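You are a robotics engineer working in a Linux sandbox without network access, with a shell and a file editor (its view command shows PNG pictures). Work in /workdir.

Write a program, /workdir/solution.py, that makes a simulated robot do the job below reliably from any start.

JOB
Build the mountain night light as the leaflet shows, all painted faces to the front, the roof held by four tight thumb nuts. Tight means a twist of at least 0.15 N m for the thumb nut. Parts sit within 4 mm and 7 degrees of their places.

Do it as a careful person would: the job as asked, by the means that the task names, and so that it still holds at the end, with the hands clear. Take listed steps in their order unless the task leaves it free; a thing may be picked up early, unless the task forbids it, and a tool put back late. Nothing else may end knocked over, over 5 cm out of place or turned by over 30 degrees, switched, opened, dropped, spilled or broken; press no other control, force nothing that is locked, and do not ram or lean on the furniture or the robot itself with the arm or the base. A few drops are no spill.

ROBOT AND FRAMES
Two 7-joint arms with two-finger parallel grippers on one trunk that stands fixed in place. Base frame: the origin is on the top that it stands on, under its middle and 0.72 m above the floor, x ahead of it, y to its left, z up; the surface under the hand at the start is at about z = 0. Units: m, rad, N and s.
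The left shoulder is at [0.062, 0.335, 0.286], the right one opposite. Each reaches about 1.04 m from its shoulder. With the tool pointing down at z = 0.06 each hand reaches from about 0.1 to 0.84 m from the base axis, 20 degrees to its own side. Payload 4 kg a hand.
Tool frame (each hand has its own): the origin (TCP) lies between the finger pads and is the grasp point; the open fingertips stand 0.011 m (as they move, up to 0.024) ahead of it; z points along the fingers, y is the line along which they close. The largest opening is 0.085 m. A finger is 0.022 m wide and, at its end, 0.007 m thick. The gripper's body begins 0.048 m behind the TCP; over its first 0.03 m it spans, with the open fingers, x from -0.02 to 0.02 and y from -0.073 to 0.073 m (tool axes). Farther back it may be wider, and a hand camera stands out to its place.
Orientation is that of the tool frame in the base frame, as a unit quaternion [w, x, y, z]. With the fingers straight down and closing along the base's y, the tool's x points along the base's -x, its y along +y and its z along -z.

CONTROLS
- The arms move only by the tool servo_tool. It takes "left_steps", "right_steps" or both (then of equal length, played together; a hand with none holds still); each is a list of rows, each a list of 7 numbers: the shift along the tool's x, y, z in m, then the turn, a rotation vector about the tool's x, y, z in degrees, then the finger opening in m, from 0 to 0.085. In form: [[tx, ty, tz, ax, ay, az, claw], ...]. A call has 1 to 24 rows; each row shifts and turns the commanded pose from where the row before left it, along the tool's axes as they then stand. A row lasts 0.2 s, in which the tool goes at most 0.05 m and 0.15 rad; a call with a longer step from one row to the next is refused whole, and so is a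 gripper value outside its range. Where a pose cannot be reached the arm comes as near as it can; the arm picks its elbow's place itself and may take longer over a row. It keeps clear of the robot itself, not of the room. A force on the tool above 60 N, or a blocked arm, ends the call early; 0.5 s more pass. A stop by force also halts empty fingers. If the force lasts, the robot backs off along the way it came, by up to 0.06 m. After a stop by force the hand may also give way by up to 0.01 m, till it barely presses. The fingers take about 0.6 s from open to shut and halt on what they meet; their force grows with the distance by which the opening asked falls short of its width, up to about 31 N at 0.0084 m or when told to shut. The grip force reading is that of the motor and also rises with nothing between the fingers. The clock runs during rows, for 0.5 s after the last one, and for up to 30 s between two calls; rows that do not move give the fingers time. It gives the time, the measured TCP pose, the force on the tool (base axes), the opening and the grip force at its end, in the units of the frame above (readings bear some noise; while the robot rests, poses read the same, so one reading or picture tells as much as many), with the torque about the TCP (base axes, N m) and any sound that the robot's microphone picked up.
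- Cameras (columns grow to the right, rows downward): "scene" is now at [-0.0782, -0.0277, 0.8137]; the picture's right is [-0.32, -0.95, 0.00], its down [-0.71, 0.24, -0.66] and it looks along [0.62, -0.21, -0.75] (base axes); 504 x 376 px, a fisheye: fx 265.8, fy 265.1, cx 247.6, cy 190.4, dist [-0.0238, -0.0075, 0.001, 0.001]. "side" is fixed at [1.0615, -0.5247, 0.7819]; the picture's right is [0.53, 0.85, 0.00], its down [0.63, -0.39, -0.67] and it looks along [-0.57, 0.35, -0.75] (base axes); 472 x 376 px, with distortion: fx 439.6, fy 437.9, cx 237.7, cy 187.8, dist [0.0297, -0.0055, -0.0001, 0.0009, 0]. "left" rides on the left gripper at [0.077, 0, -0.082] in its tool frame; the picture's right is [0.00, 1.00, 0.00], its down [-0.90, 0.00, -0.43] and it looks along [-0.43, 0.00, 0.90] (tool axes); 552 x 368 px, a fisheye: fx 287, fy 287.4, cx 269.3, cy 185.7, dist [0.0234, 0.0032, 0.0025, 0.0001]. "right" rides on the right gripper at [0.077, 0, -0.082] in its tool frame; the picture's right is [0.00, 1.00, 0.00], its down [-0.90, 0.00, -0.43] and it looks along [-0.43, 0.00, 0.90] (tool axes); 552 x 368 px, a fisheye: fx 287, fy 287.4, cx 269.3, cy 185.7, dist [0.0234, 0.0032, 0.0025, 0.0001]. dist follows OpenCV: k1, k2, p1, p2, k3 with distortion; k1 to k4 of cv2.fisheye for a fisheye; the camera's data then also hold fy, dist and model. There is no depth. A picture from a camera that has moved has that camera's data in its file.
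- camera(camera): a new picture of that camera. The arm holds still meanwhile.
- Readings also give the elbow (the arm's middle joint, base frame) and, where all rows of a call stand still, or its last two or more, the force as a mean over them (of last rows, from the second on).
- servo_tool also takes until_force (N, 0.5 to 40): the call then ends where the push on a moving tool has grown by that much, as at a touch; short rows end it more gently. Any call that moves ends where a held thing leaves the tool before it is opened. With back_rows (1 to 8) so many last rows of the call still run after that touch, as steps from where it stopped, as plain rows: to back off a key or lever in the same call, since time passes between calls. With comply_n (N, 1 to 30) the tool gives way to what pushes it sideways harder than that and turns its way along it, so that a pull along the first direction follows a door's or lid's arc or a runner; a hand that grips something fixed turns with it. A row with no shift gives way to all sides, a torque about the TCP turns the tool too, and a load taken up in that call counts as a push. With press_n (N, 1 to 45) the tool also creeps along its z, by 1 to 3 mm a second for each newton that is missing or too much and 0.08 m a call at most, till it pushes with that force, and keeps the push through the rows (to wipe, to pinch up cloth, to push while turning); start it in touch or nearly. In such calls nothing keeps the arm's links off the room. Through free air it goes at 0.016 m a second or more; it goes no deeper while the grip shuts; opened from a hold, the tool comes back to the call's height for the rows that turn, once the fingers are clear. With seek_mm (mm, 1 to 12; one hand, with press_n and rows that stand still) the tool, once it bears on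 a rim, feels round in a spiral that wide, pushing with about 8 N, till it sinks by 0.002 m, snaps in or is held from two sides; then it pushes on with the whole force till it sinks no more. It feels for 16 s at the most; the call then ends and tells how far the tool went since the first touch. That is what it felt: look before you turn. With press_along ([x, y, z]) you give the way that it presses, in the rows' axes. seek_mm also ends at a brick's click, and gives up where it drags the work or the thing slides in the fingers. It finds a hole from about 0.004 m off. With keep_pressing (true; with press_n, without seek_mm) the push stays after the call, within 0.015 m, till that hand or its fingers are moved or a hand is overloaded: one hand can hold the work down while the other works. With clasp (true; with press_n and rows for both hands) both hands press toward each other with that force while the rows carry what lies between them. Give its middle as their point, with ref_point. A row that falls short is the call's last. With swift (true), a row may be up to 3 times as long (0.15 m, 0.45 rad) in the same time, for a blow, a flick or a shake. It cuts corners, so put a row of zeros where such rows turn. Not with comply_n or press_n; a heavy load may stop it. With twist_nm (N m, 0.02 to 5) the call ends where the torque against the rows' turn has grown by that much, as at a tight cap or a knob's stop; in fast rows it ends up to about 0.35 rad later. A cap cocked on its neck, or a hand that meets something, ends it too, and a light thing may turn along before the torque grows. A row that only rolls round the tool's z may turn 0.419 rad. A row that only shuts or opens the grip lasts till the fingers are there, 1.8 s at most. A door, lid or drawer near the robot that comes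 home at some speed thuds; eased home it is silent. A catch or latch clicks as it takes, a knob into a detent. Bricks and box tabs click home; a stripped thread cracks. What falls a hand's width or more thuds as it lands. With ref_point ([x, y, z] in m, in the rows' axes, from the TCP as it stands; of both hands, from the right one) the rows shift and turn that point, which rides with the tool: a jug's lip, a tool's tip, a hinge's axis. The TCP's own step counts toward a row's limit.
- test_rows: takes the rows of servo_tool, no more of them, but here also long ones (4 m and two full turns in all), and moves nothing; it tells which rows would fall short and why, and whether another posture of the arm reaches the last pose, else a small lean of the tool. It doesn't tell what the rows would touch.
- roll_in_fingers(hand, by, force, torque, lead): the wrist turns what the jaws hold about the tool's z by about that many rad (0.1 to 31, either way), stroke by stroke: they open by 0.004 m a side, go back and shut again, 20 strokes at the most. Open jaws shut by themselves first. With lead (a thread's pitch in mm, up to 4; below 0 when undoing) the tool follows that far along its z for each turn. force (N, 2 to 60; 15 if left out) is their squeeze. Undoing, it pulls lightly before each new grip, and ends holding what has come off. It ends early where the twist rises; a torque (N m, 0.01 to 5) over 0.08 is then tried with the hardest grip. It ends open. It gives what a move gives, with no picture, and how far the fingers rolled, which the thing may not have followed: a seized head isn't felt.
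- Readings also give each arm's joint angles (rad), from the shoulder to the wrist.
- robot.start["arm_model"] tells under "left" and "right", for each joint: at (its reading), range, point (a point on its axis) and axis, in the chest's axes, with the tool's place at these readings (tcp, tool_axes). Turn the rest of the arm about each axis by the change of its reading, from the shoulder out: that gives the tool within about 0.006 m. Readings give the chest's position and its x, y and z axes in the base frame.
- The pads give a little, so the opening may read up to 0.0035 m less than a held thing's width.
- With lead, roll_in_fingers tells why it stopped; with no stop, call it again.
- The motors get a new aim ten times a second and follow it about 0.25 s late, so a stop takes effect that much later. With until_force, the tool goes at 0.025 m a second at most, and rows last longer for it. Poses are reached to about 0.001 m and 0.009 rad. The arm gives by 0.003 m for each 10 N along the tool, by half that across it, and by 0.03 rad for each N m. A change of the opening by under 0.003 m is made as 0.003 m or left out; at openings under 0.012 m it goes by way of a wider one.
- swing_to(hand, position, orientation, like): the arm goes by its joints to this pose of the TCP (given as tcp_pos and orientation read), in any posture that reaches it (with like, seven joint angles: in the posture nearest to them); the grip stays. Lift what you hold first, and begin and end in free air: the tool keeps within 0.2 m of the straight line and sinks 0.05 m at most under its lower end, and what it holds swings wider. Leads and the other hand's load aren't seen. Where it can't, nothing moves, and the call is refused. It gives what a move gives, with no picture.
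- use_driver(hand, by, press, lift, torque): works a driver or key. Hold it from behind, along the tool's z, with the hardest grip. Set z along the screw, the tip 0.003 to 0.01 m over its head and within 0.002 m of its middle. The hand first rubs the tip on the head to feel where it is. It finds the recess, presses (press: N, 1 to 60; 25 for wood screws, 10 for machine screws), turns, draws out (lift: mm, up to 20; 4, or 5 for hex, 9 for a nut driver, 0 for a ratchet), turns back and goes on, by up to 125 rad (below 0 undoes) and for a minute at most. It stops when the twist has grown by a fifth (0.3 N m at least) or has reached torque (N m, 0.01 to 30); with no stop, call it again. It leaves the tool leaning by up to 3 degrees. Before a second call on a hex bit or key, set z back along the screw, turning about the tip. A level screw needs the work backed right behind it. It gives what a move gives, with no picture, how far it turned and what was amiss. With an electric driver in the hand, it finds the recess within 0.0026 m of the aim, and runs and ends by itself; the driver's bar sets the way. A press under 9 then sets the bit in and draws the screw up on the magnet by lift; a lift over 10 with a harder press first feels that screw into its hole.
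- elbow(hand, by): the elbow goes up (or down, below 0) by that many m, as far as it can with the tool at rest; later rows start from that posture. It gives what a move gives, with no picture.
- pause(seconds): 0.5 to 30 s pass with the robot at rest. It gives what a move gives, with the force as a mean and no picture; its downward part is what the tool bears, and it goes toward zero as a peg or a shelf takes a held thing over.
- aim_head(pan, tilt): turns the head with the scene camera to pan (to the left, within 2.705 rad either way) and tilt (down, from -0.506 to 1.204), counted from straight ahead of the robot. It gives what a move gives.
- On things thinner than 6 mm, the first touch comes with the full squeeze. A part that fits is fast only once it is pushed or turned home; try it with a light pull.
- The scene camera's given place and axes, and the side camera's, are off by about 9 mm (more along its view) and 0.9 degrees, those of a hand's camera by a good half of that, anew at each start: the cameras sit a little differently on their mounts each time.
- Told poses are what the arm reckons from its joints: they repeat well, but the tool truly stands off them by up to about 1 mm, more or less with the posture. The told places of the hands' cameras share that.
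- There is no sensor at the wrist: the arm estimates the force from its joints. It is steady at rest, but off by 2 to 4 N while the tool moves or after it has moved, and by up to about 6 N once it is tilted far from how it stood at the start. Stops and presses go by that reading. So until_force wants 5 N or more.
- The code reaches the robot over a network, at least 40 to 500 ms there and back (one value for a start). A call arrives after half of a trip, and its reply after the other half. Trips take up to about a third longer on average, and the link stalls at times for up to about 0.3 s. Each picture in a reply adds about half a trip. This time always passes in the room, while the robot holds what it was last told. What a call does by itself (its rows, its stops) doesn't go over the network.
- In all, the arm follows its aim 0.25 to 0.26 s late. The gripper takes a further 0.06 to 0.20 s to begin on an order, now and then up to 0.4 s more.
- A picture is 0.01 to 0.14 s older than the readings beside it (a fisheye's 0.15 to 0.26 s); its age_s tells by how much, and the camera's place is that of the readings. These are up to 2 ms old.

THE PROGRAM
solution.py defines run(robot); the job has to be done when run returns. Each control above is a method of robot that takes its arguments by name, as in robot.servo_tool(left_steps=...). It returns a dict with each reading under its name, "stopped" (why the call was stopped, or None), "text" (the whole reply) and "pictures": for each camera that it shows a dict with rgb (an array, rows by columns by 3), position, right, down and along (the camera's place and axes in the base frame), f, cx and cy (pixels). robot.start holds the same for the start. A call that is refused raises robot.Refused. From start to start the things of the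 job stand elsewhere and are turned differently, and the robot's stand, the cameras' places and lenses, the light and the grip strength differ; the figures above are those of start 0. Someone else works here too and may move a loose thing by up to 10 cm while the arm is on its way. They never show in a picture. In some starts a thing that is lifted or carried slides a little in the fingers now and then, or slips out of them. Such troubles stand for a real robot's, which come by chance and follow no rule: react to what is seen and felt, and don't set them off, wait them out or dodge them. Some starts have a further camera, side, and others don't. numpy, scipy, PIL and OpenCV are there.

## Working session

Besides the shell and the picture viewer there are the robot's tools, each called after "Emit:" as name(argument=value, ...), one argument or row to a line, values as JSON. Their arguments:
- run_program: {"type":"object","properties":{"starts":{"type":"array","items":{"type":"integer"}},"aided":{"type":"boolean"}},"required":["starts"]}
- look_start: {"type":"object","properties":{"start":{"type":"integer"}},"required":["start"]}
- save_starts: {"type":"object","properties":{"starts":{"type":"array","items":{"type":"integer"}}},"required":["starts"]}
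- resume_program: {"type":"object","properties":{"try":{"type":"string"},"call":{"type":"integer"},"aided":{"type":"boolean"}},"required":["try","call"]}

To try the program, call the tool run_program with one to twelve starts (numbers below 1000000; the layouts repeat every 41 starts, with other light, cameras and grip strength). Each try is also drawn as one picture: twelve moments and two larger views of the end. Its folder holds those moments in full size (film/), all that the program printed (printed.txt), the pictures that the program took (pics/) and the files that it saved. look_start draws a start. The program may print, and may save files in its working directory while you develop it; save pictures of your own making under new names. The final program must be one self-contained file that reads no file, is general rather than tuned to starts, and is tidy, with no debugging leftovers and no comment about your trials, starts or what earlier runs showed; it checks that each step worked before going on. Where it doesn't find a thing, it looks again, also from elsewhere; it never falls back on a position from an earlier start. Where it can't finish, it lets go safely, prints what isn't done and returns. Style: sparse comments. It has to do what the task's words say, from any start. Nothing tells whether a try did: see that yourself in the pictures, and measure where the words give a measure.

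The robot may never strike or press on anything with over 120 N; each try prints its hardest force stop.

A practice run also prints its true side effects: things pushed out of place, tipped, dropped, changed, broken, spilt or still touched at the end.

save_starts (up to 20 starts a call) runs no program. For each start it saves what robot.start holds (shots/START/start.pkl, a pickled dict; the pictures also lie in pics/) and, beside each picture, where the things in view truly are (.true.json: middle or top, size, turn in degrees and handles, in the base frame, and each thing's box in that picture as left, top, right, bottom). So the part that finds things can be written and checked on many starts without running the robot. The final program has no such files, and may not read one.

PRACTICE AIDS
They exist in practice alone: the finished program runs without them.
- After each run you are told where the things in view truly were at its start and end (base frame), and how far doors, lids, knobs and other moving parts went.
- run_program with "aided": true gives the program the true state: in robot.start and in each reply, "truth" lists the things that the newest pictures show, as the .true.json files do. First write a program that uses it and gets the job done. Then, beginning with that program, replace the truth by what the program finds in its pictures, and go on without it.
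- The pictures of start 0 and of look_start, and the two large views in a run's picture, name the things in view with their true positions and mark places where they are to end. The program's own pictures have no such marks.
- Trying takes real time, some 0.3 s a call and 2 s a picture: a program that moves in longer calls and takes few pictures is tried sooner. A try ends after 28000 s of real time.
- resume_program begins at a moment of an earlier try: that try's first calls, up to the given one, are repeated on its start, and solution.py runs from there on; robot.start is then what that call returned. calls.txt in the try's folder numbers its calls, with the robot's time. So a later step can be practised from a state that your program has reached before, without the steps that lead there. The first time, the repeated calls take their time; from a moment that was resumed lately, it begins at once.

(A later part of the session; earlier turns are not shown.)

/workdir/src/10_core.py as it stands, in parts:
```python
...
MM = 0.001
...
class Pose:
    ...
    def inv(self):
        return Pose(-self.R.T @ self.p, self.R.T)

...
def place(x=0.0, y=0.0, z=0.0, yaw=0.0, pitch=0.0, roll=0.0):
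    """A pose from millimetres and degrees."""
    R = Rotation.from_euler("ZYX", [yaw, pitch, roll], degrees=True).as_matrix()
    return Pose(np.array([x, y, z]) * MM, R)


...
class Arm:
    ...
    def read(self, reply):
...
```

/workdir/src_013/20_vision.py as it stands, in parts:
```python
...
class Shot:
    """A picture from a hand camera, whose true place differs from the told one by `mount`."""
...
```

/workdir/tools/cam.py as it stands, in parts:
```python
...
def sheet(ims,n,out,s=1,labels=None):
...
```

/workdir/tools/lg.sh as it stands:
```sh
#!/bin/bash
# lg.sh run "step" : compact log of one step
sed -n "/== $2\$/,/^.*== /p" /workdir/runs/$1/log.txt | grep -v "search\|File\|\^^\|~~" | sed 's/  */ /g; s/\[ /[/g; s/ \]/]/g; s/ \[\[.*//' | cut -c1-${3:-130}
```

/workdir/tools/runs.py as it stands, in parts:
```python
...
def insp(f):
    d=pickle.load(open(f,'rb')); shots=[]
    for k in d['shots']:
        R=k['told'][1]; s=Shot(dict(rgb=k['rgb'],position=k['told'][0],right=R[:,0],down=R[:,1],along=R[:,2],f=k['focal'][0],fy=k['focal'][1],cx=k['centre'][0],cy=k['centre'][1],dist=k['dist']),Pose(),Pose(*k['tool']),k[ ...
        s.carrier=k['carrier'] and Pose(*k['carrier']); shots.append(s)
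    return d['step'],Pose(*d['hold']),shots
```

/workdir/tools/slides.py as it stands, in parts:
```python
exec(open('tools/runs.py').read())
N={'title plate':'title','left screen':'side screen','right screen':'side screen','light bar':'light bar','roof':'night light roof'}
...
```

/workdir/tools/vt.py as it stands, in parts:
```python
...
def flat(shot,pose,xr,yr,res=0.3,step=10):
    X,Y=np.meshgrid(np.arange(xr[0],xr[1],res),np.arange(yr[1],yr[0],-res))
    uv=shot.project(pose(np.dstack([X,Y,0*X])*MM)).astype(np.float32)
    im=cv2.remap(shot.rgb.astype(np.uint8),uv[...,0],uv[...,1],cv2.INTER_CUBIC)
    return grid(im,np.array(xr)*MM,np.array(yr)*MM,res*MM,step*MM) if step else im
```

Emit:
run_program(
  starts=[0,2,3,4,5,7,10,11,14,19],
  aided=true,
)

```text
start 0: the program ran to its end; ended at 448 s after 304 calls; force stops 0; side effects: none; picture: runs/016_start0/film.png
truly, at the start (base frame, m): night light base middle [0.512, -0.171, 0.079], turned 3.0 degrees; title plate middle [0.277, -0.301, 0.022], turned 3.0 degrees; tent figure middle [0.517, -0.297, 0.029], turned 3.0 degrees; pine figure middle [0.459, -0.3, 0.035], turned 3.0 degrees; cabin figure middle [0.577, -0.295, 0.03], turned 3.0 degrees; forest panel middle [0.276, -0.264, 0.037], turned 3.0 degrees; hill panel middle [0.274, -0.227, 0.042], turned 3.0 degrees; mountain panel middle [0.272, -0.19, 0.054], turned 3.0 degrees; sky panel middle [0.271, -0.153, 0.063], turned 3.0 degrees; side screen middle [0.269, -0.114, 0.063], turned 3.0 degrees; side screen middle [0.267, -0.075, 0.063], turned 3.0 degrees; light bar middle [0.507, -0.056, 0.021], turned 3.0 degrees; night light roof middle [0.729, -0.104, 0.034], turned 3.0 degrees; corner pillar middle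 [0.664, -0.221, 0.058], turned 3.0 degrees; corner pillar middle [0.712, -0.219, 0.058], turned 3.0 degrees; corner pillar middle [0.76, -0.217, 0.058], turned 3.0 degrees
truly, at the end (base frame, m): night light base middle [0.512, -0.171, 0.079], turned 3.0 degrees; title plate middle [0.514, -0.231, 0.036], turned 2.0 degrees; tent figure middle [0.517, -0.297, 0.029], turned 3.0 degrees; pine figure middle [0.459, -0.3, 0.035], turned 3.0 degrees; cabin figure middle [0.555, -0.268, 0.016], turned -45.0 degrees; forest panel middle [0.512, -0.188, 0.051], turned 2.0 degrees; hill panel middle [0.511, -0.169, 0.056], turned 2.0 degrees; mountain panel middle [0.511, -0.149, 0.068], turned 2.0 degrees; sky panel middle [0.271, -0.159, 0.063], turned 3.0 degrees; side screen middle [0.269, -0.114, 0.063], turned 3.0 degrees; side screen middle [0.267, -0.075, 0.063], turned 3.0 degrees; light bar middle [0.506, -0.056, 0.021], turned 1.0 degrees; night light roof middle [0.727, -0.104, 0.034], turned 2.0 degrees; corner pillar middle [0.664, -0.221, 0.058], turned 2.0 degrees; corner pillar middle [0.712, -0.219, 0.058], turned 3.0 degrees; corner pillar middle [0.76, -0.217, 0.058], turned 3.0 degrees
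cabin sky

start 2: the program ran to its end; ended at 488 s after 348 calls; force stops 1, the hardest at 65 N; side effects: none; picture: runs/016_start2/film.png
truly, at the start (base frame, m): night light base middle [0.448, -0.028, 0.079], turned 41.0 degrees; title plate middle [0.344, -0.276, 0.022], turned 41.0 degrees; tent figure middle [0.531, -0.124, 0.029], turned 41.0 degrees; pine figure middle [0.487, -0.162, 0.035], turned 41.0 degrees; cabin figure middle [0.576, -0.085, 0.03], turned 41.0 degrees; forest panel middle [0.32, -0.248, 0.037], turned 41.0 degrees; hill panel middle [0.296, -0.22, 0.042], turned 41.0 degrees; mountain panel middle [0.272, -0.192, 0.054], turned 41.0 degrees; sky panel middle [0.248, -0.164, 0.063], turned 41.0 degrees; side screen middle [0.222, -0.134, 0.063], turned 41.0 degrees; side screen middle [0.197, -0.105, 0.063], turned 41.0 degrees; light bar middle [0.372, 0.059, 0.021], turned 41.0 degrees; night light roof middle [0.577, 0.159, 0.034], turned 41.0 degrees; corner pillar middle [0.598, 0.027, 0.058], turned 41.0 degrees; corner pillar middle [0.635, 0.058, 0.058], turned 41.0 degrees; corner pillar middle [0.671, 0.09, 0.058], turned 41.0 degrees
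truly, at the end (base frame, m): night light base middle [0.448, -0.028, 0.079], turned 41.0 degrees; title plate middle [0.487, -0.074, 0.036], turned 41.0 degrees; tent figure middle [0.531, -0.124, 0.029], turned 41.0 degrees; pine figure middle [0.487, -0.162, 0.035], turned 39.0 degrees; cabin figure middle [0.576, -0.085, 0.03], turned 41.0 degrees; forest panel middle [0.46, -0.042, 0.051], turned 41.0 degrees; hill panel middle [0.447, -0.027, 0.056], turned 41.0 degrees; mountain panel middle [0.434, -0.011, 0.068], turned 41.0 degrees; sky panel middle [0.409, 0.016, 0.077], turned 41.0 degrees; side screen middle [0.247, -0.17, 0.022], turned 39.0 degrees; side screen middle [0.197, -0.105, 0.063], turned 41.0 degrees; light bar middle [0.373, 0.059, 0.021], turned 42.0 degrees; night light roof middle [0.577, 0.159, 0.034], turned 41.0 degrees; corner pillar middle [0.598, 0.027, 0.058], turned 43.0 degrees; corner pillar middle [0.635, 0.058, 0.058], turned 41.0 degrees; corner pillar middle [0.671, 0.09, 0.058], turned 41.0 degrees
pine left screen

start 3: the program ran to its end; ended at 550 s after 328 calls; force stops 0; side effects: none; picture: runs/016_start3/film.png
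truly, at the start (base frame, m): night light base middle [0.495, 0.005, 0.079], turned 40.0 degrees; title plate middle [0.389, -0.242, 0.022], turned 40.0 degrees; tent figure middle [0.576, -0.092, 0.029], turned 40.0 degrees; pine figure middle [0.532, -0.13, 0.035], turned 40.0 degrees; cabin figure middle [0.622, -0.053, 0.03], turned 40.0 degrees; forest panel middle [0.365, -0.213, 0.037], turned 40.0 degrees; hill panel middle [0.341, -0.185, 0.042], turned 40.0 degrees; mountain panel middle [0.317, -0.157, 0.054], turned 40.0 degrees; sky panel middle [0.293, -0.129, 0.063], turned 40.0 degrees; side screen middle [0.268, -0.099, 0.063], turned 40.0 degrees; side screen middle [0.243, -0.069, 0.063], turned 40.0 degrees; light bar middle [0.42, 0.093, 0.021], turned 40.0 degrees; night light roof middle [0.626, 0.19, 0.034], turned 40.0 degrees; corner pillar middle [0.646, 0.058, 0.058], turned 40.0 degrees; corner pillar middle [0.683, 0.089, 0.058], turned 40.0 degrees; corner pillar middle [0.719, 0.12, 0.058], turned 40.0 degrees
truly, at the end (base frame, m): night light base middle [0.495, 0.005, 0.079], turned 40.0 degrees; title plate middle [0.534, -0.041, 0.036], turned 40.0 degrees; tent figure middle [0.576, -0.092, 0.029], turned 40.0 degrees; pine figure middle [0.561, -0.175, 0.008], turned -35.0 degrees; cabin figure middle [0.622, -0.053, 0.03], turned 40.0 degrees; forest panel middle [0.506, -0.009, 0.051], turned 40.0 degrees; hill panel middle [0.493, 0.006, 0.056], turned 40.0 degrees; mountain panel middle [0.48, 0.022, 0.068], turned 40.0 degrees; sky panel middle [0.456, 0.05, 0.077], turned 40.0 degrees; side screen middle [0.146, -0.1, 0.014], turned 113.0 degrees; side screen middle [0.24, -0.065, 0.063], turned 40.0 degrees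; light bar middle [0.396, 0.121, 0.013], turned 40.0 degrees; night light roof middle [0.626, 0.19, 0.034], turned 40.0 degrees; corner pillar middle [0.632, 0.006, 0.016], turned -147.0 degrees; corner pillar middle [0.683, 0.089, 0.058], turned 40.0 degrees; corner pillar middle [0.719, 0.12, 0.058], turned 40.0 degrees
pine left screen

start 4: the program ran to its end; ended at 388 s after 245 calls; force stops 0; side effects: none; picture: runs/016_start4/film.png
truly, at the start (base frame, m): night light base middle [0.469, -0.137, 0.079], turned 3.0 degrees; title plate middle [0.236, -0.27, 0.022], turned 3.0 degrees; tent figure middle [0.476, -0.264, 0.029], turned 3.0 degrees; pine figure middle [0.418, -0.267, 0.035], turned 3.0 degrees; cabin figure middle [0.536, -0.26, 0.03], turned 3.0 degrees; forest panel middle [0.234, -0.234, 0.037], turned 3.0 degrees; hill panel middle [0.232, -0.197, 0.042], turned 3.0 degrees; mountain panel middle [0.23, -0.16, 0.054], turned 3.0 degrees; sky panel middle [0.228, -0.123, 0.063], turned 3.0 degrees; side screen middle [0.225, -0.084, 0.063], turned 3.0 degrees; side screen middle [0.223, -0.045, 0.063], turned 3.0 degrees; light bar middle [0.462, -0.022, 0.021], turned 3.0 degrees; night light roof middle [0.685, -0.067, 0.034], turned 3.0 degrees; corner pillar middle [0.622, -0.185, 0.058], turned 3.0 degrees; corner pillar middle [0.67, -0.182, 0.058], turned 3.0 degrees; corner pillar middle [0.718, -0.179, 0.058], turned 3.0 degrees
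truly, at the end (base frame, m): night light base middle [0.469, -0.137, 0.079], turned 3.0 degrees; title plate middle [0.473, -0.197, 0.036], turned 3.0 degrees; tent figure middle [0.476, -0.264, 0.029], turned 3.0 degrees; pine figure middle [0.418, -0.267, 0.035], turned 3.0 degrees; cabin figure middle [0.536, -0.26, 0.03], turned 3.0 degrees; forest panel middle [0.234, -0.233, 0.037], turned 4.0 degrees; hill panel middle [0.232, -0.197, 0.042], turned 3.0 degrees; mountain panel middle [0.23, -0.16, 0.054], turned 3.0 degrees; sky panel middle [0.228, -0.123, 0.063], turned 3.0 degrees; side screen middle [0.225, -0.084, 0.063], turned 3.0 degrees; side screen middle [0.223, -0.045, 0.063], turned 3.0 degrees; light bar middle [0.462, -0.051, 0.016], turned -1.0 degrees; night light roof middle [0.685, -0.068, 0.034], turned 3.0 degrees; corner pillar middle [0.622, -0.185, 0.058], turned 10.0 degrees; corner pillar middle [0.67, -0.182, 0.058], turned 3.0 degrees; corner pillar middle [0.718, -0.179, 0.058], turned 3.0 degrees
pine forest

start 5: the program ran to its end; ended at 420 s after 262 calls; force stops 0; side effects: none; picture: runs/016_start5/film.png
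truly, at the start (base frame, m): night light base middle [0.522, -0.201, 0.079], turned -2.0 degrees; title plate middle [0.278, -0.312, 0.022], turned -2.0 degrees; tent figure middle [0.518, -0.327, 0.029], turned -2.0 degrees; pine figure middle [0.46, -0.325, 0.035], turned -2.0 degrees; cabin figure middle [0.578, -0.33, 0.03], turned -2.0 degrees; forest panel middle [0.279, -0.275, 0.037], turned -2.0 degrees; hill panel middle [0.281, -0.238, 0.042], turned -2.0 degrees; mountain panel middle [0.282, -0.201, 0.054], turned -2.0 degrees; sky panel middle [0.283, -0.164, 0.063], turned -2.0 degrees; side screen middle [0.285, -0.125, 0.063], turned -2.0 degrees; side screen middle [0.286, -0.086, 0.063], turned -2.0 degrees; light bar middle [0.526, -0.086, 0.021], turned -2.0 degrees; night light roof middle [0.744, -0.151, 0.034], turned -2.0 degrees; corner pillar middle [0.67, -0.263, 0.058], turned -2.0 degrees; corner pillar middle [0.718, -0.264, 0.058], turned -2.0 degrees; corner pillar middle [0.766, -0.266, 0.058], turned -2.0 degrees
truly, at the end (base frame, m): night light base middle [0.522, -0.201, 0.079], turned -2.0 degrees; title plate middle [0.52, -0.26, 0.036], turned -2.0 degrees; tent figure middle [0.518, -0.327, 0.029], turned -2.0 degrees; pine figure middle [0.46, -0.325, 0.035], turned -2.0 degrees; cabin figure middle [0.577, -0.33, 0.03], turned -1.0 degrees; forest panel middle [0.522, -0.218, 0.051], turned -2.0 degrees; hill panel middle [0.28, -0.238, 0.042], turned -2.0 degrees; mountain panel middle [0.282, -0.201, 0.054], turned -2.0 degrees; sky panel middle [0.283, -0.164, 0.063], turned -2.0 degrees; side screen middle [0.285, -0.125, 0.063], turned -2.0 degrees; side screen middle [0.286, -0.086, 0.063], turned -2.0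 degrees; light bar middle [0.527, -0.085, 0.021], turned 1.0 degrees; night light roof middle [0.744, -0.151, 0.034], turned -2.0 degrees; corner pillar middle [0.67, -0.263, 0.058], turned -3.0 degrees; corner pillar middle [0.718, -0.264, 0.058], turned -2.0 degrees; corner pillar middle [0.766, -0.266, 0.058], turned -2.0 degrees
cabin hill

start 7: the program ran to its end; ended at 493 s after 287 calls; force stops 0; side effects: none; picture: runs/016_start7/film.png
truly, at the start (base frame, m): night light base middle [0.492, 0.023, 0.079], turned 51.0 degrees; title plate middle [0.435, -0.239, 0.022], turned 51.0 degrees; tent figure middle [0.591, -0.057, 0.029], turned 51.0 degrees; pine figure middle [0.554, -0.102, 0.035], turned 51.0 degrees; cabin figure middle [0.629, -0.01, 0.03], turned 51.0 degrees; forest panel middle [0.406, -0.216, 0.037], turned 51.0 degrees; hill panel middle [0.377, -0.193, 0.042], turned 51.0 degrees; mountain panel middle [0.348, -0.169, 0.054], turned 51.0 degrees; sky panel middle [0.319, -0.146, 0.063], turned 51.0 degrees; side screen middle [0.289, -0.122, 0.063], turned 51.0 degrees; side screen middle [0.259, -0.097, 0.063], turned 51.0 degrees; light bar middle [0.403, 0.095, 0.021], turned 51.0 degrees; night light roof middle [0.586, 0.23, 0.034], turned 51.0 degrees; corner pillar middle [0.631, 0.104, 0.058], turned 51.0 degrees; corner pillar middle [0.661, 0.141, 0.058], turned 51.0 degrees; corner pillar middle [0.691, 0.178, 0.058], turned 51.0 degrees
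truly, at the end (base frame, m): night light base middle [0.492, 0.023, 0.079], turned 51.0 degrees; title plate middle [0.539, -0.015, 0.036], turned 51.0 degrees; tent figure middle [0.591, -0.057, 0.029], turned 51.0 degrees; pine figure middle [0.554, -0.102, 0.035], turned 51.0 degrees; cabin figure middle [0.628, -0.01, 0.03], turned 51.0 degrees; forest panel middle [0.506, 0.011, 0.051], turned 51.0 degrees; hill panel middle [0.49, 0.024, 0.056], turned 51.0 degrees; mountain panel middle [0.349, -0.169, 0.054], turned 51.0 degrees; sky panel middle [0.32, -0.146, 0.063], turned 51.0 degrees; side screen middle [0.289, -0.122, 0.063], turned 51.0 degrees; side screen middle [0.259, -0.097, 0.063], turned 51.0 degrees; light bar middle [0.421, 0.08, 0.016], turned 49.0 degrees; night light roof middle [0.587, 0.23, 0.034], turned 51.0 degrees; corner pillar middle [0.631, 0.104, 0.058], turned 50.0 degrees; corner pillar middle [0.661, 0.141, 0.058], turned 51.0 degrees; corner pillar middle [0.691, 0.178, 0.058], turned 51.0 degrees
cabin mountain

start 10: the program ran to its end; ended at 474 s after 283 calls; force stops 0; side effects: none; picture: runs/016_start10/film.png
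truly, at the start (base frame, m): night light base middle [0.527, -0.16, 0.079], turned 5.0 degrees; title plate middle [0.299, -0.301, 0.022], turned 5.0 degrees; tent figure middle [0.539, -0.286, 0.029], turned 5.0 degrees; pine figure middle [0.481, -0.291, 0.035], turned 5.0 degrees; cabin figure middle [0.599, -0.281, 0.03], turned 5.0 degrees; forest panel middle [0.296, -0.264, 0.037], turned 5.0 degrees; hill panel middle [0.292, -0.227, 0.042], turned 5.0 degrees; mountain panel middle [0.289, -0.19, 0.054], turned 5.0 degrees; sky panel middle [0.286, -0.153, 0.063], turned 5.0 degrees; side screen middle [0.282, -0.115, 0.063], turned 5.0 degrees; side screen middle [0.279, -0.076, 0.063], turned 5.0 degrees; light bar middle [0.517, -0.045, 0.021], turned 5.0 degrees; night light roof middle [0.741, -0.083, 0.034], turned 5.0 degrees; corner pillar middle [0.682, -0.203, 0.058], turned 5.0 degrees; corner pillar middle [0.73, -0.198, 0.058], turned 5.0 degrees; corner pillar middle [0.777, -0.194, 0.058], turned 5.0 degrees
truly, at the end (base frame, m): night light base middle [0.527, -0.16, 0.079], turned 5.0 degrees; title plate middle [0.533, -0.219, 0.036], turned 5.0 degrees; tent figure middle [0.57, -0.284, 0.03], turned -174.0 degrees; pine figure middle [0.481, -0.291, 0.035], turned 5.0 degrees; cabin figure middle [0.599, -0.28, 0.03], turned 5.0 degrees; forest panel middle [0.528, -0.177, 0.051], turned 5.0 degrees; hill panel middle [0.527, -0.157, 0.056], turned 5.0 degrees; mountain panel middle [0.29, -0.191, 0.054], turned 5.0 degrees; sky panel middle [0.286, -0.153, 0.063], turned 5.0 degrees; side screen middle [0.282, -0.115, 0.063], turned 5.0 degrees; side screen middle [0.279, -0.076, 0.063], turned 5.0 degrees; light bar middle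 [0.516, -0.044, 0.021], turned 4.0 degrees; night light roof middle [0.741, -0.083, 0.034], turned 5.0 degrees; corner pillar middle [0.682, -0.203, 0.058], turned 9.0 degrees; corner pillar middle [0.73, -0.198, 0.058], turned 5.0 degrees; corner pillar middle [0.777, -0.194, 0.058], turned 5.0 degrees
tent mountain

start 11: the program ran to its end; ended at 463 s after 327 calls; force stops 0; side effects: none; picture: runs/016_start11/film.png
truly, at the start (base frame, m): night light base middle [0.452, -0.011, 0.079], turned 46.0 degrees; title plate middle [0.37, -0.266, 0.022], turned 46.0 degrees; tent figure middle [0.543, -0.099, 0.029], turned 46.0 degrees; pine figure middle [0.502, -0.141, 0.035], turned 46.0 degrees; cabin figure middle [0.584, -0.056, 0.03], turned 46.0 degrees; forest panel middle [0.344, -0.24, 0.037], turned 46.0 degrees; hill panel middle [0.317, -0.215, 0.042], turned 46.0 degrees; mountain panel middle [0.291, -0.189, 0.054], turned 46.0 degrees; sky panel middle [0.264, -0.163, 0.063], turned 46.0 degrees; side screen middle [0.236, -0.136, 0.063], turned 46.0 degrees; side screen middle [0.208, -0.108, 0.063], turned 46.0 degrees; light bar middle [0.369, 0.07, 0.021], turned 46.0 degrees; night light roof middle [0.564, 0.187, 0.034], turned 46.0 degrees; corner pillar middle [0.597, 0.057, 0.058], turned 46.0 degrees; corner pillar middle [0.631, 0.092, 0.058], turned 46.0 degrees; corner pillar middle [0.664, 0.126, 0.058], turned 46.0 degrees
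truly, at the end (base frame, m): night light base middle [0.452, -0.01, 0.079], turned 46.0 degrees; title plate middle [0.494, -0.053, 0.036], turned 46.0 degrees; tent figure middle [0.543, -0.099, 0.029], turned 45.0 degrees; pine figure middle [0.502, -0.141, 0.035], turned 46.0 degrees; cabin figure middle [0.584, -0.056, 0.03], turned 46.0 degrees; forest panel middle [0.465, -0.023, 0.051], turned 46.0 degrees; hill panel middle [0.45, -0.009, 0.056], turned 46.0 degrees; mountain panel middle [0.436, 0.004, 0.068], turned 46.0 degrees; sky panel middle [0.259, -0.159, 0.063], turned 46.0 degrees; side screen middle [0.236, -0.136, 0.063], turned 46.0 degrees; side screen middle [0.208, -0.108, 0.063], turned 46.0 degrees; light bar middle [0.388, 0.053, 0.016], turned 44.0 degrees; night light roof middle [0.563, 0.187, 0.034], turned 46.0 degrees; corner pillar middle [0.597, 0.057, 0.058], turned 62.0 degrees; corner pillar middle [0.631, 0.092, 0.058], turned 46.0 degrees; corner pillar middle [0.664, 0.126, 0.058], turned 46.0 degrees
tent sky

start 14: the program ran to its end; ended at 850 s after 637 calls; force stops 0; side effects: light forest is still touched; picture: runs/016_start14/film.png
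truly, at the start (base frame, m): night light base middle [0.477, -0.21, 0.079], turned -1.0 degrees; title plate middle [0.235, -0.326, 0.022], turned -1.0 degrees; tent figure middle [0.475, -0.337, 0.029], turned -1.0 degrees; pine figure middle [0.417, -0.336, 0.035], turned -1.0 degrees; cabin figure middle [0.535, -0.338, 0.03], turned -1.0 degrees; forest panel middle [0.236, -0.289, 0.037], turned -1.0 degrees; hill panel middle [0.236, -0.252, 0.042], turned -1.0 degrees; mountain panel middle [0.237, -0.215, 0.054], turned -1.0 degrees; sky panel middle [0.238, -0.178, 0.063], turned -1.0 degrees; side screen middle [0.239, -0.139, 0.063], turned -1.0 degrees; side screen middle [0.239, -0.1, 0.063], turned -1.0 degrees; light bar middle [0.479, -0.095, 0.021], turned -1.0 degrees; night light roof middle [0.698, -0.157, 0.034], turned -1.0 degrees; corner pillar middle [0.626, -0.27, 0.058], turned -1.0 degrees; corner pillar middle [0.674, -0.271, 0.058], turned -1.0 degrees; corner pillar middle [0.722, -0.272, 0.058], turned -1.0 degrees
truly, at the end (base frame, m): night light base middle [0.478, -0.21, 0.079], turned -1.0 degrees; title plate middle [0.476, -0.27, 0.036], turned -1.0 degrees; tent figure middle [0.474, -0.337, 0.029], turned 1.0 degrees; pine figure middle [0.417, -0.336, 0.035], turned -1.0 degrees; cabin figure middle [0.535, -0.338, 0.03], turned -1.0 degrees; forest panel middle [0.478, -0.21, 0.241], turned -10.0 degrees; hill panel middle [0.236, -0.251, 0.042], turned -1.0 degrees; mountain panel middle [0.237, -0.214, 0.054], turned -1.0 degrees; sky panel middle [0.238, -0.177, 0.063], turned -1.0 degrees; side screen middle [0.239, -0.138, 0.063], turned -1.0 degrees; side screen middle [0.24, -0.099, 0.063], turned -1.0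 degrees; light bar middle [0.48, -0.095, 0.021], turned -1.0 degrees; night light roof middle [0.698, -0.157, 0.034], turned -1.0 degrees; corner pillar middle [0.626, -0.27, 0.058], turned -1.0 degrees; corner pillar middle [0.674, -0.271, 0.058], turned -1.0 degrees; corner pillar middle [0.722, -0.272, 0.058], turned -1.0 degrees
hill File "solution.py", line 1067, in call
    if s.t>DEV.get('cap',2300): raise RuntimeError('dev time cap')
                                ^^^^^^^^^^^^^^^^^^^^^^^^^^^^^^^^^^
RuntimeError: dev time cap

start 19: the program ran to its end; ended at 609 s after 328 calls; force stops 0; side effects: none; picture: runs/016_start19/film.png
truly, at the start (base frame, m): night light base middle [0.449, -0.168, 0.079], turned 2.0 degrees; title plate middle [0.212, -0.295, 0.022], turned 2.0 degrees; tent figure middle [0.453, -0.295, 0.029], turned 2.0 degrees; pine figure middle [0.395, -0.297, 0.035], turned 2.0 degrees; cabin figure middle [0.513, -0.293, 0.03], turned 2.0 degrees; forest panel middle [0.211, -0.258, 0.037], turned 2.0 degrees; hill panel middle [0.21, -0.221, 0.042], turned 2.0 degrees; mountain panel middle [0.209, -0.184, 0.054], turned 2.0 degrees; sky panel middle [0.208, -0.147, 0.063], turned 2.0 degrees; side screen middle [0.207, -0.108, 0.063], turned 2.0 degrees; side screen middle [0.206, -0.069, 0.063], turned 2.0 degrees; light bar middle [0.445, -0.053, 0.021], turned 2.0 degrees; night light roof middle [0.667, -0.104, 0.034], turned 2.0 degrees; corner pillar middle [0.6, -0.22, 0.058], turned 2.0 degrees; corner pillar middle [0.648, -0.219, 0.058], turned 2.0 degrees; corner pillar middle [0.696, -0.217, 0.058], turned 2.0 degrees
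truly, at the end (base frame, m): night light base middle [0.449, -0.168, 0.079], turned 2.0 degrees; title plate middle [0.451, -0.228, 0.036], turned 1.0 degrees; tent figure middle [0.453, -0.295, 0.029], turned 2.0 degrees; pine figure middle [0.395, -0.297, 0.035], turned 2.0 degrees; cabin figure middle [0.513, -0.293, 0.03], turned 2.0 degrees; forest panel middle [0.45, -0.186, 0.051], turned 2.0 degrees; hill panel middle [0.449, -0.166, 0.056], turned 1.0 degrees; mountain panel middle [0.448, -0.146, 0.068], turned 2.0 degrees; sky panel middle [0.447, -0.109, 0.077], turned 2.0 degrees; side screen middle [0.207, -0.114, 0.063], turned 2.0 degrees; side screen middle [0.206, -0.069, 0.063], turned 2.0 degrees; light bar middle [0.445, -0.081, 0.016], turned -1.0 degrees; night light roof middle [0.668, -0.106, 0.034], turned 1.0 degrees; corner pillar middle [0.563, -0.275, 0.016], turned -29.0 degrees; corner pillar middle [0.648, -0.219, 0.058], turned 2.0 degrees; corner pillar middle [0.696, -0.217, 0.058], turned 2.0 degrees
tent left screen
```

```bash
cd /workdir && cat >> tools/runs.py <<'E'
def drop(f):
    d=pickle.load(open(f,'rb')); shots=[]
    for k in d['shots']:
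        R=k['told'][1]; shots.append(Shot(dict(rgb=k['rgb'],position=k['told'][0],right=R[:,0],down=R[:,1],along=R[:,2],f=k['focal'][0],fy=k['focal'][1],cx=k['centre'][0],cy=k['centre'][1],dist=k['dist']),Pose(*d['mount']),Pose(*k['tool']),k['opening']))
    d['shots']=shots; d['source']=Pose(*d['source']); d['base']=Pose(*d['things']['base'][0])
    d['truth']=list({(t['name'],tuple(t['centre'])):t for T in d['truth'] for t in T or []}.values())
    return d
E
grep -h TROUBLE runs/016_start{0,2,3,4,5,7,10,11,19}/log.txt | cut -c1-150; tools/lg.sh 016_start14 forest | head -24; grep -B1 -A1 "above\|stopped in" runs/016_start2/trace.txt | grep -v "truth\|as was asked" | cut -c1-330 | grep "stopped in" | head -5
cat > /tmp/a.py <<'E'
exec(open('tools/runs.py').read())
ims=[];L=[]
for f in sorted(glob.glob('runs/016_*/drop_*.pkl')):
    d=drop(f); key=d['step'].split()[0].replace('left','screen').replace('light','light bar')
    T=[t for t in d['truth'] if key in t['name']]
    if T:
        t=min(T,key=lambda t:np.linalg.norm(np.array(t['centre'])-d['source'].p)-t['tilt'])
        rel=(d['base'].R.T@(np.array(t['centre'])-d['source'].p)/MM).round()
        if t['tilt']>0 or abs(rel[:2]).max()>2: print(f[9:],d['step'],rel,round(t['yaw']-d['base'].yaw),t['tilt'],t['foot_top_z'],t['size'])
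    if key=='nut' or T and t['tilt']>20:
        s=d['shots'][2]; ims.append(s.rgb[40:330,130:420].astype(np.uint8)); L.append(f[14:-4].replace('/drop','')+' '+key)
sheet(ims,6,'view/a.png',s=.9,labels=L)
E
python3 /tmp/a.py
```

```text
[240 352s] TROUBLE stopped in row 4 (left hand): the force on the tool passed its limit at 65 N (the readings are from after the stop); the commanded 
[250 363s] TROUBLE the fingers met something
[260 373s] TROUBLE the fingers met something
[270 384s] TROUBLE the fingers met something
[280 394s] TROUBLE the fingers met something
[219 322s] TROUBLE the fingers met something
[229 334s] TROUBLE the fingers met something
[239 346s] TROUBLE the fingers met something
[249 357s] TROUBLE the fingers met something
[259 367s] TROUBLE the fingers met something
[89 132s] == forest
[92 138s] refit panel rack [0.04 0.58 0.4 0.08 0. 0.] 0.86 143 [0.19 0.11 0.24 0. 0. 0.05]
[92 138s] chose [-17.69 -0. 31.83 180. -20. 180.] 1.18
[98 150s] gripped [-0.52 -0.5 0.27 0.19 0.16 0.25] 3.8 37.4 [-0.8 -2.2 1.7]
[102 155s] refit base [-0. -0.3 0.01 0.08 0. 0.] 0.99 463 [0.04 0.04 0.2 0. 0. 0.04]
[105 158s] refit base [0.01 0.38 -0.1 0.1 0. 0.] 0.98 321 [0.03 0.04 0.1 0. 0. 0.04]
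[108 161s] entry (0, 0) 5 [0.5 0.14 30.8] [-1.4 0.3 3.1]
[121 180s] refit base [0.21 -0.1 -0.08 0.09 0. 0.] 0.99 457 [0.04 0.04 0.19 0. 0. 0.04]
[124 182s] refit base [-0.03 0.35 -0.01 0.04 0. 0.] 0.98 327 [0.03 0.04 0.1 0. 0. 0.04]
[127 185s] entry (0, 0) 5 [0.12 0.25 30.9] [1.2 0.1 0.9]
[140 204s] refit base [-0.18 -0.41 0.23 -0.04 0. 0.] 0.98 457 [0.04 0.04 0.19 0. 0. 0.04]
[143 207s] refit base [0.02 0.48 0.01 0.09 0. 0.] 0.99 326 [0.03 0.04 0.1 0. 0. 0.03]
[146 210s] entry (0, 0) 5 [0.25 0.08 30.4] [0.3 -0.7 1.5]
[156 226s] TROUBLE it does not go in
[162 231s] refit base [-0.22 -0.33 0.24 -0.04 0. 0.] 0.98 458 [0.04 0.04 0.19 0. 0. 0.04]
[165 234s] refit base [0.19 0.12 -0.17 0.07 0. 0.] 0.98 331 [0.03 0.04 0.09 0. 0. 0.04]
[168 237s] entry (0, 0) 5 [0.16 0.49 30.4] [0.4 0.8 2.4]
[181 255s] refit base [0.13 -0.04 -0.36 0.06 0. 0.] 0.99 455 [0.04 0.04 0.19 0. 0. 0.04]
[184 258s] refit base [-0.13 0.33 -0.11 0.05 0. 0.] 0.98 329 [0.03 0.04 0.09 0. 0. 0.04]
[187 261s] entry (0, 0) 5 [-0.34 -0.1 30.7] [0.4 0.5 0.4]
[200 279s] refit base [0.19 -0.6 0.11 0. 0. 0.] 0.98 450 [0.04 0.04 0.19 0. 0. 0.04]
[203 282s] refit base [-0.25 0.51 -0.33 0.07 0. 0.] 0.98 325 [0.03 0.04 0.1 0. 0. 0.04]
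[206 285s] entry (0, 0) 5 [1.34 -0.32 30.2] [1. -0.5 1.3]
[216 300s] TROUBLE it does not go in
240 351.9 servo_tool {'left_steps': 8, 'until_force': 9} [0.6337, -0.0177, 0.0816] [-0.5, -1.9, -1.3] [0.32, -0.04, 0.14] 0.0461 0.1 [0.648, 1.1, 0.265, 0.761, -0.197, 1.319, -1.182] stopped in row 4 (left hand): the force on the tool passed its limit at 65 N (the readings are from after the stop); the commanded pose is now the 
start0/drop_0086.pkl cabin [-21.  28.  -4.] -47 105 [0.005, 0.027] [0.024, 0.004, 0.042]
start0/drop_0211.pkl sky [ 0. -6. 43.] 1 7 [0.009, 0.118] [0.128, 0.004, 0.11]
start10/drop_0086.pkl tent [32. -0. 10.] -179 119 [0.008, 0.053] [0.028, 0.004, 0.041]
start11/drop_0181.pkl light bar [  1. -25. -18.] -2 90 [0.008, 0.023] [0.09, 0.015, 0.026]
start11/drop_0212.pkl sky [-2.  6. 43.] 0 7 [0.009, 0.118] [0.128, 0.004, 0.11]
start19/drop_0183.pkl light bar [ -1. -27. -18.] -2 90 [0.008, 0.023] [0.09, 0.015, 0.026]
start19/drop_0234.pkl left screen [-0. -6. 43.] 1 7 [0.009, 0.118] [0.09, 0.004, 0.11]
start19/drop_0328.pkl pillar 1 [-38. -52. -92.] -30 90 [0.005, 0.027] [0.016, 0.016, 0.1]
start2/drop_0233.pkl left screen [ -5. -39.   2.] -2 90 [0.02, 0.024] [0.09, 0.004, 0.11]
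start3/drop_0087.pkl pine [ -7. -54. -12.] -75 107 [-0.009, 0.024] [0.018, 0.004, 0.054]
start3/drop_0181.pkl light bar [ -0.  37. -21.] 0 117 [0.0, 0.026] [0.09, 0.015, 0.026]
start3/drop_0233.pkl left screen [-94.  77.  -6.] 73 103 [0.0, 0.028] [0.09, 0.004, 0.11]
start3/drop_0328.pkl pillar 1 [-43. -30. -92.] -187 90 [0.006, 0.026] [0.016, 0.016, 0.1]
start4/drop_0151.pkl light bar [ -2. -28. -18.] -4 90 [0.008, 0.023] [0.09, 0.015, 0.026]
start7/drop_0191.pkl light bar [ -0. -24. -18.] -2 90 [0.008, 0.023] [0.09, 0.015, 0.026]
```

View /workdir/view/a.png

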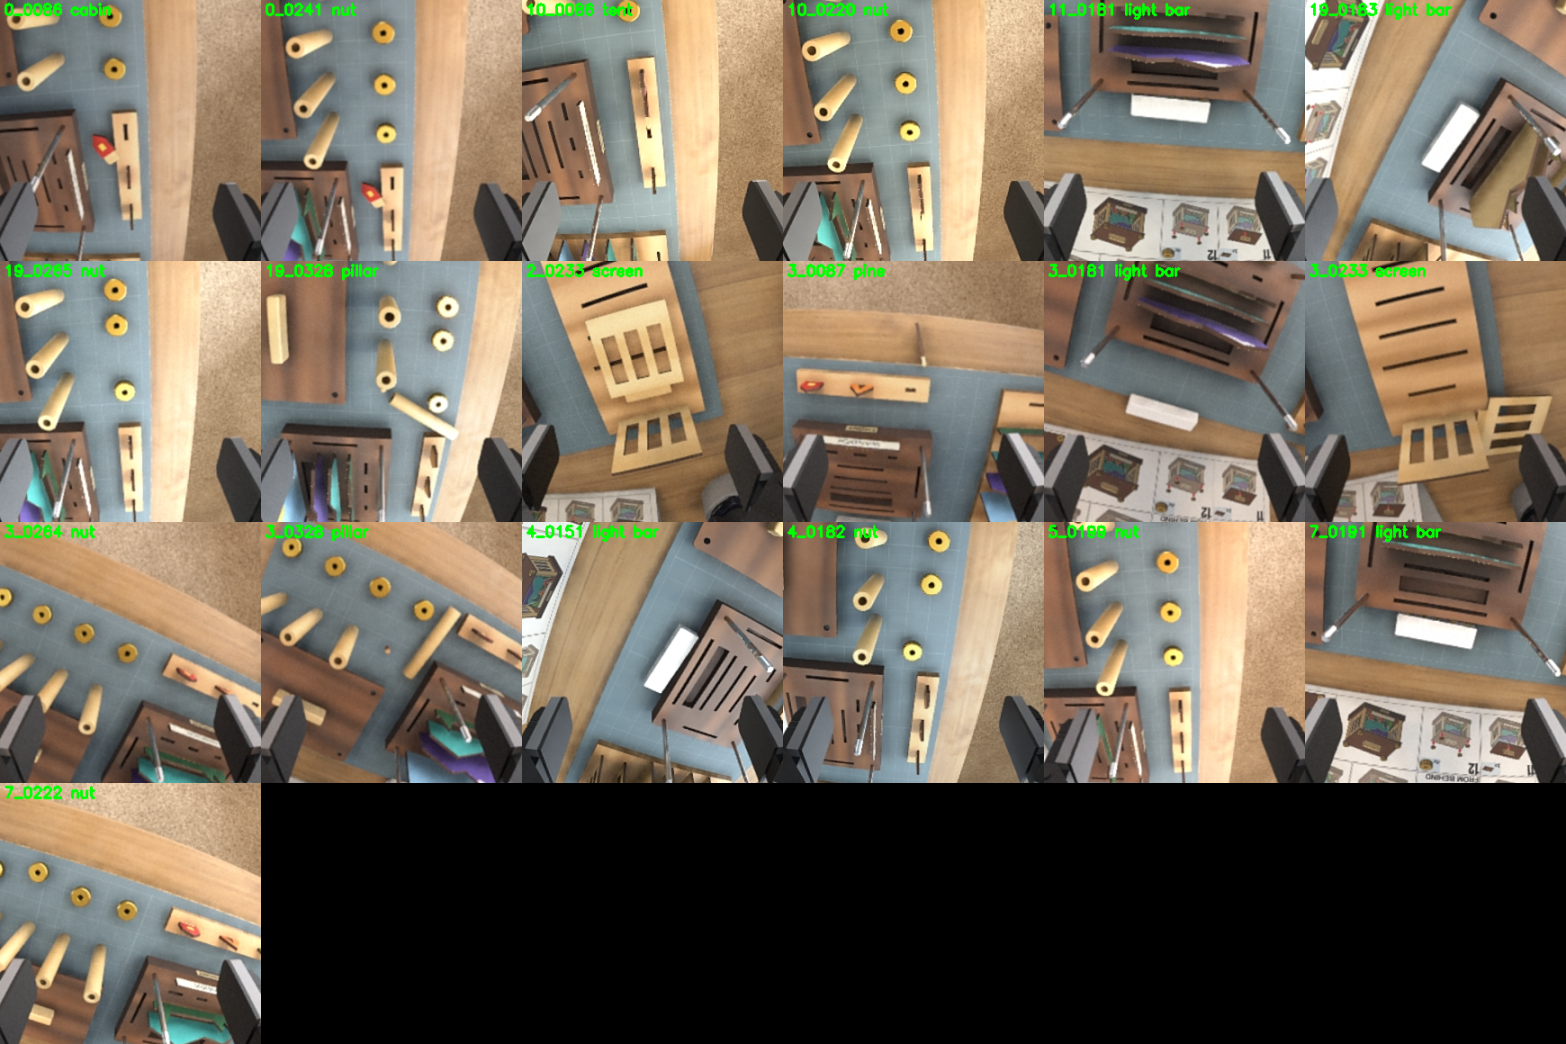

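```bash
cd /workdir && sed -n '/^103 /,/^110 /p' runs/016_start14/trace.txt | grep -v truth | cut -c1-700; grep -A1 "^10[25] " runs/016_start14/trace.txt | grep -o "('forest[^)]*)"; cat > /tmp/a.py <<'E'
exec(open('tools/runs.py').read())
fs=sorted(glob.glob('runs/016_start14/insp_*.pkl'))
step,hold,shots=insp(fs[0]); s=shots[0]; P=s.carrier*hold.inv(); side=np.sign(P.inv()(s.eye.p)[1])
sheet([flat(s,P*place(y=2*side,roll=90),(-75,75),(-25,105),0.3,10), s.rgb[::-1,::-1].astype(np.uint8)],2,'view/a.png')
E
python3 /tmp/a.py
```

```text
103 156.8 servo_tool {'right_steps': 6} [0.4595, -0.228, 0.0966] [-0.1, -0.1, 4.5] [0.07, 0.25, 0.01] 0.0038 36.9 [-0.051, 0.785, -0.405, 1.555, 0.182, 1.197, 2.724] None ["right joints allow a turn about the tool's z of: [6.283, -1.222]"]
104 157.9 pause {'seconds': 0.5} [0.4598, -0.2279, 0.0966] [-0.2, -0.3, 5.1] [0.06, 0.28, 0.03] 0.0038 37.1 [-0.051, 0.785, -0.405, 1.553, 0.183, 1.199, 2.724] None []
105 157.9 camera {'camera': 'right'} None None None None None None None 
106 158.7 servo_tool {'right_steps': 1} [0.4623, -0.2271, 0.0963] [-1.1, -1.0, 13.9] [0.1, 0.22, -0.02] 0.0038 36.8 [-0.049, 0.791, -0.405, 1.545, 0.183, 1.203, 2.724] None ["right joints allow a turn about the tool's z of: [6.283, -1.222]"]
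107 159.5 servo_tool {'right_steps': 1} [0.4621, -0.2276, 0.0964] [-0.6, -0.7, 13.8] [0.09, 0.13, -0.01] 0.0038 37.5 [-0.051, 0.787, -0.405, 1.55, 0.183, 1.197, 2.726] None ["right joints allow a turn about the tool's z of: [6.283, -1.222]"]
108 161.1 servo_tool {'right_steps': 24, 'until_force': 5} [0.461, -0.2276, 0.0962] [-1.4, 0.3, 3.1] [0.02, 0.04, 0.04] 0.0038 36.9 [-0.051, 0.787, -0.407, 1.552, 0.185, 1.197, 2.723] stopped in row 5 (right hand): the force on the tool changed by as much as was asked; the commanded pose now lies on the row's line, as far along as the tool got ["right joints allow a turn about the tool's z of: [6.283, -1.222]", "stopped in row 5 (right hand): the force on the tool changed by as much as was asked; the commanded pose now lies on the row's line, as far along as the tool got"]
109 161.9 servo_tool {'right_steps': 1} [0.4598, -0.2278, 0.0993] [0.2, 0.5, 0.5] [0.04, 0.16, 0.01] 0.0038 36.5 [-0.052, 0.778, -0.408, 1.555, 0.183, 1.199, 2.723] None ["right joints allow a turn about the tool's z of: [6.283, -1.222]"]
110 163.4 servo_tool {'right_steps': 5} [0.46, -0.2074, 0.2133] [-0.2, -1.1, 0.2] [0.2, -0.09, -0.02] 0.0038 36.8 [-0.054, 0.627, -0.44, 1.415, 0.082, 1.457, 2.595] None ["right joints allow a turn about the tool's z of: [6.283, -1.396]"]
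('forest panel', [0.476, -0.228, 0.178], -2.0, 4)
('forest panel', [0.475, -0.228, 0.061], -1.0, 4)
```

View /workdir/view/a.png

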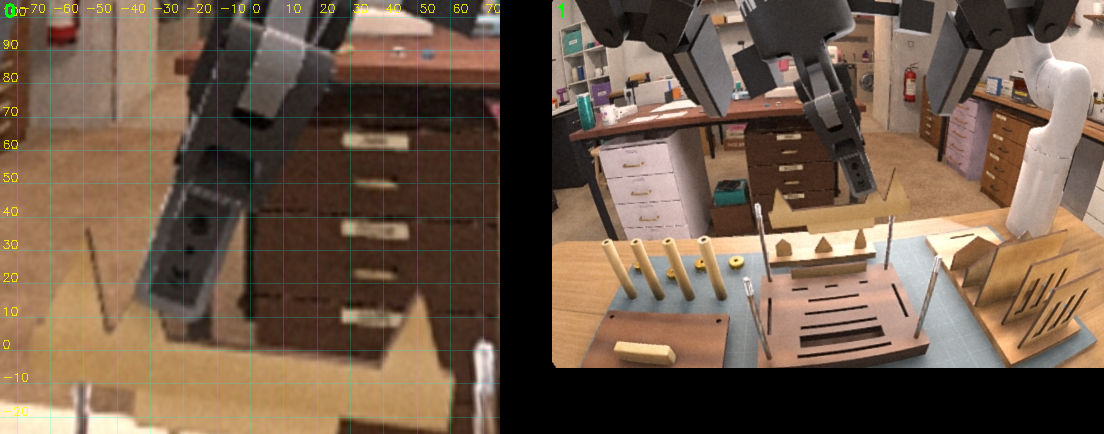

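```bash
cd /workdir
cat > /tmp/a.py <<'E'
exec(open('tools/runs.py').read())
ims=[];L=[]
for run,c,xr,yr in (('015_start8',173,(-70,70),(-16,52)),('015_start8',203,(-70,70),(-16,60)),('015_start8',233,(-70,70),(-16,84)),('015_start15',329,(-70,70),(-16,102))):
    step,hold,shots=insp(f'runs/{run}/insp_{int(c):04d}.pkl')
    s=shots[1]; P=s.carrier*hold.inv()
    side=np.sign(P.inv()(s.eye.p)[1])
    ims.append(flat(s,P*place(y=2*side,roll=90),xr,(-16,102),0.25,10)); L.append(step)
d=drop('runs/016_start4/drop_0086.pkl') if glob.glob('runs/016_start4/drop_0086.pkl') else drop(sorted(glob.glob('runs/016_start4/drop*'))[0])
R=Pose(*d['things']['figure rack'][0])
s=min(d['shots'],key=lambda s:R.inv()(s.eye.p)[1]); print(R.inv()(s.eye.p))
ims.append(flat(s,R*place(y=-2,roll=90),(-72,72),(-16,102),0.25,10)); L.append('figs')
step,hold,shots=insp(sorted(glob.glob('runs/016_start14/insp_*.pkl'))[0])
ims.append(cv2.resize(shots[1].rgb[::-1,::-1][215:275,215:330].astype(np.uint8),None,fx=5,fy=5,interpolation=cv2.INTER_CUBIC)); L.append('')
sheet(ims,3,'view/a.png',labels=L)
E
python3 /tmp/a.py
```

```text
[-0.01 -0.12  0.28]
```

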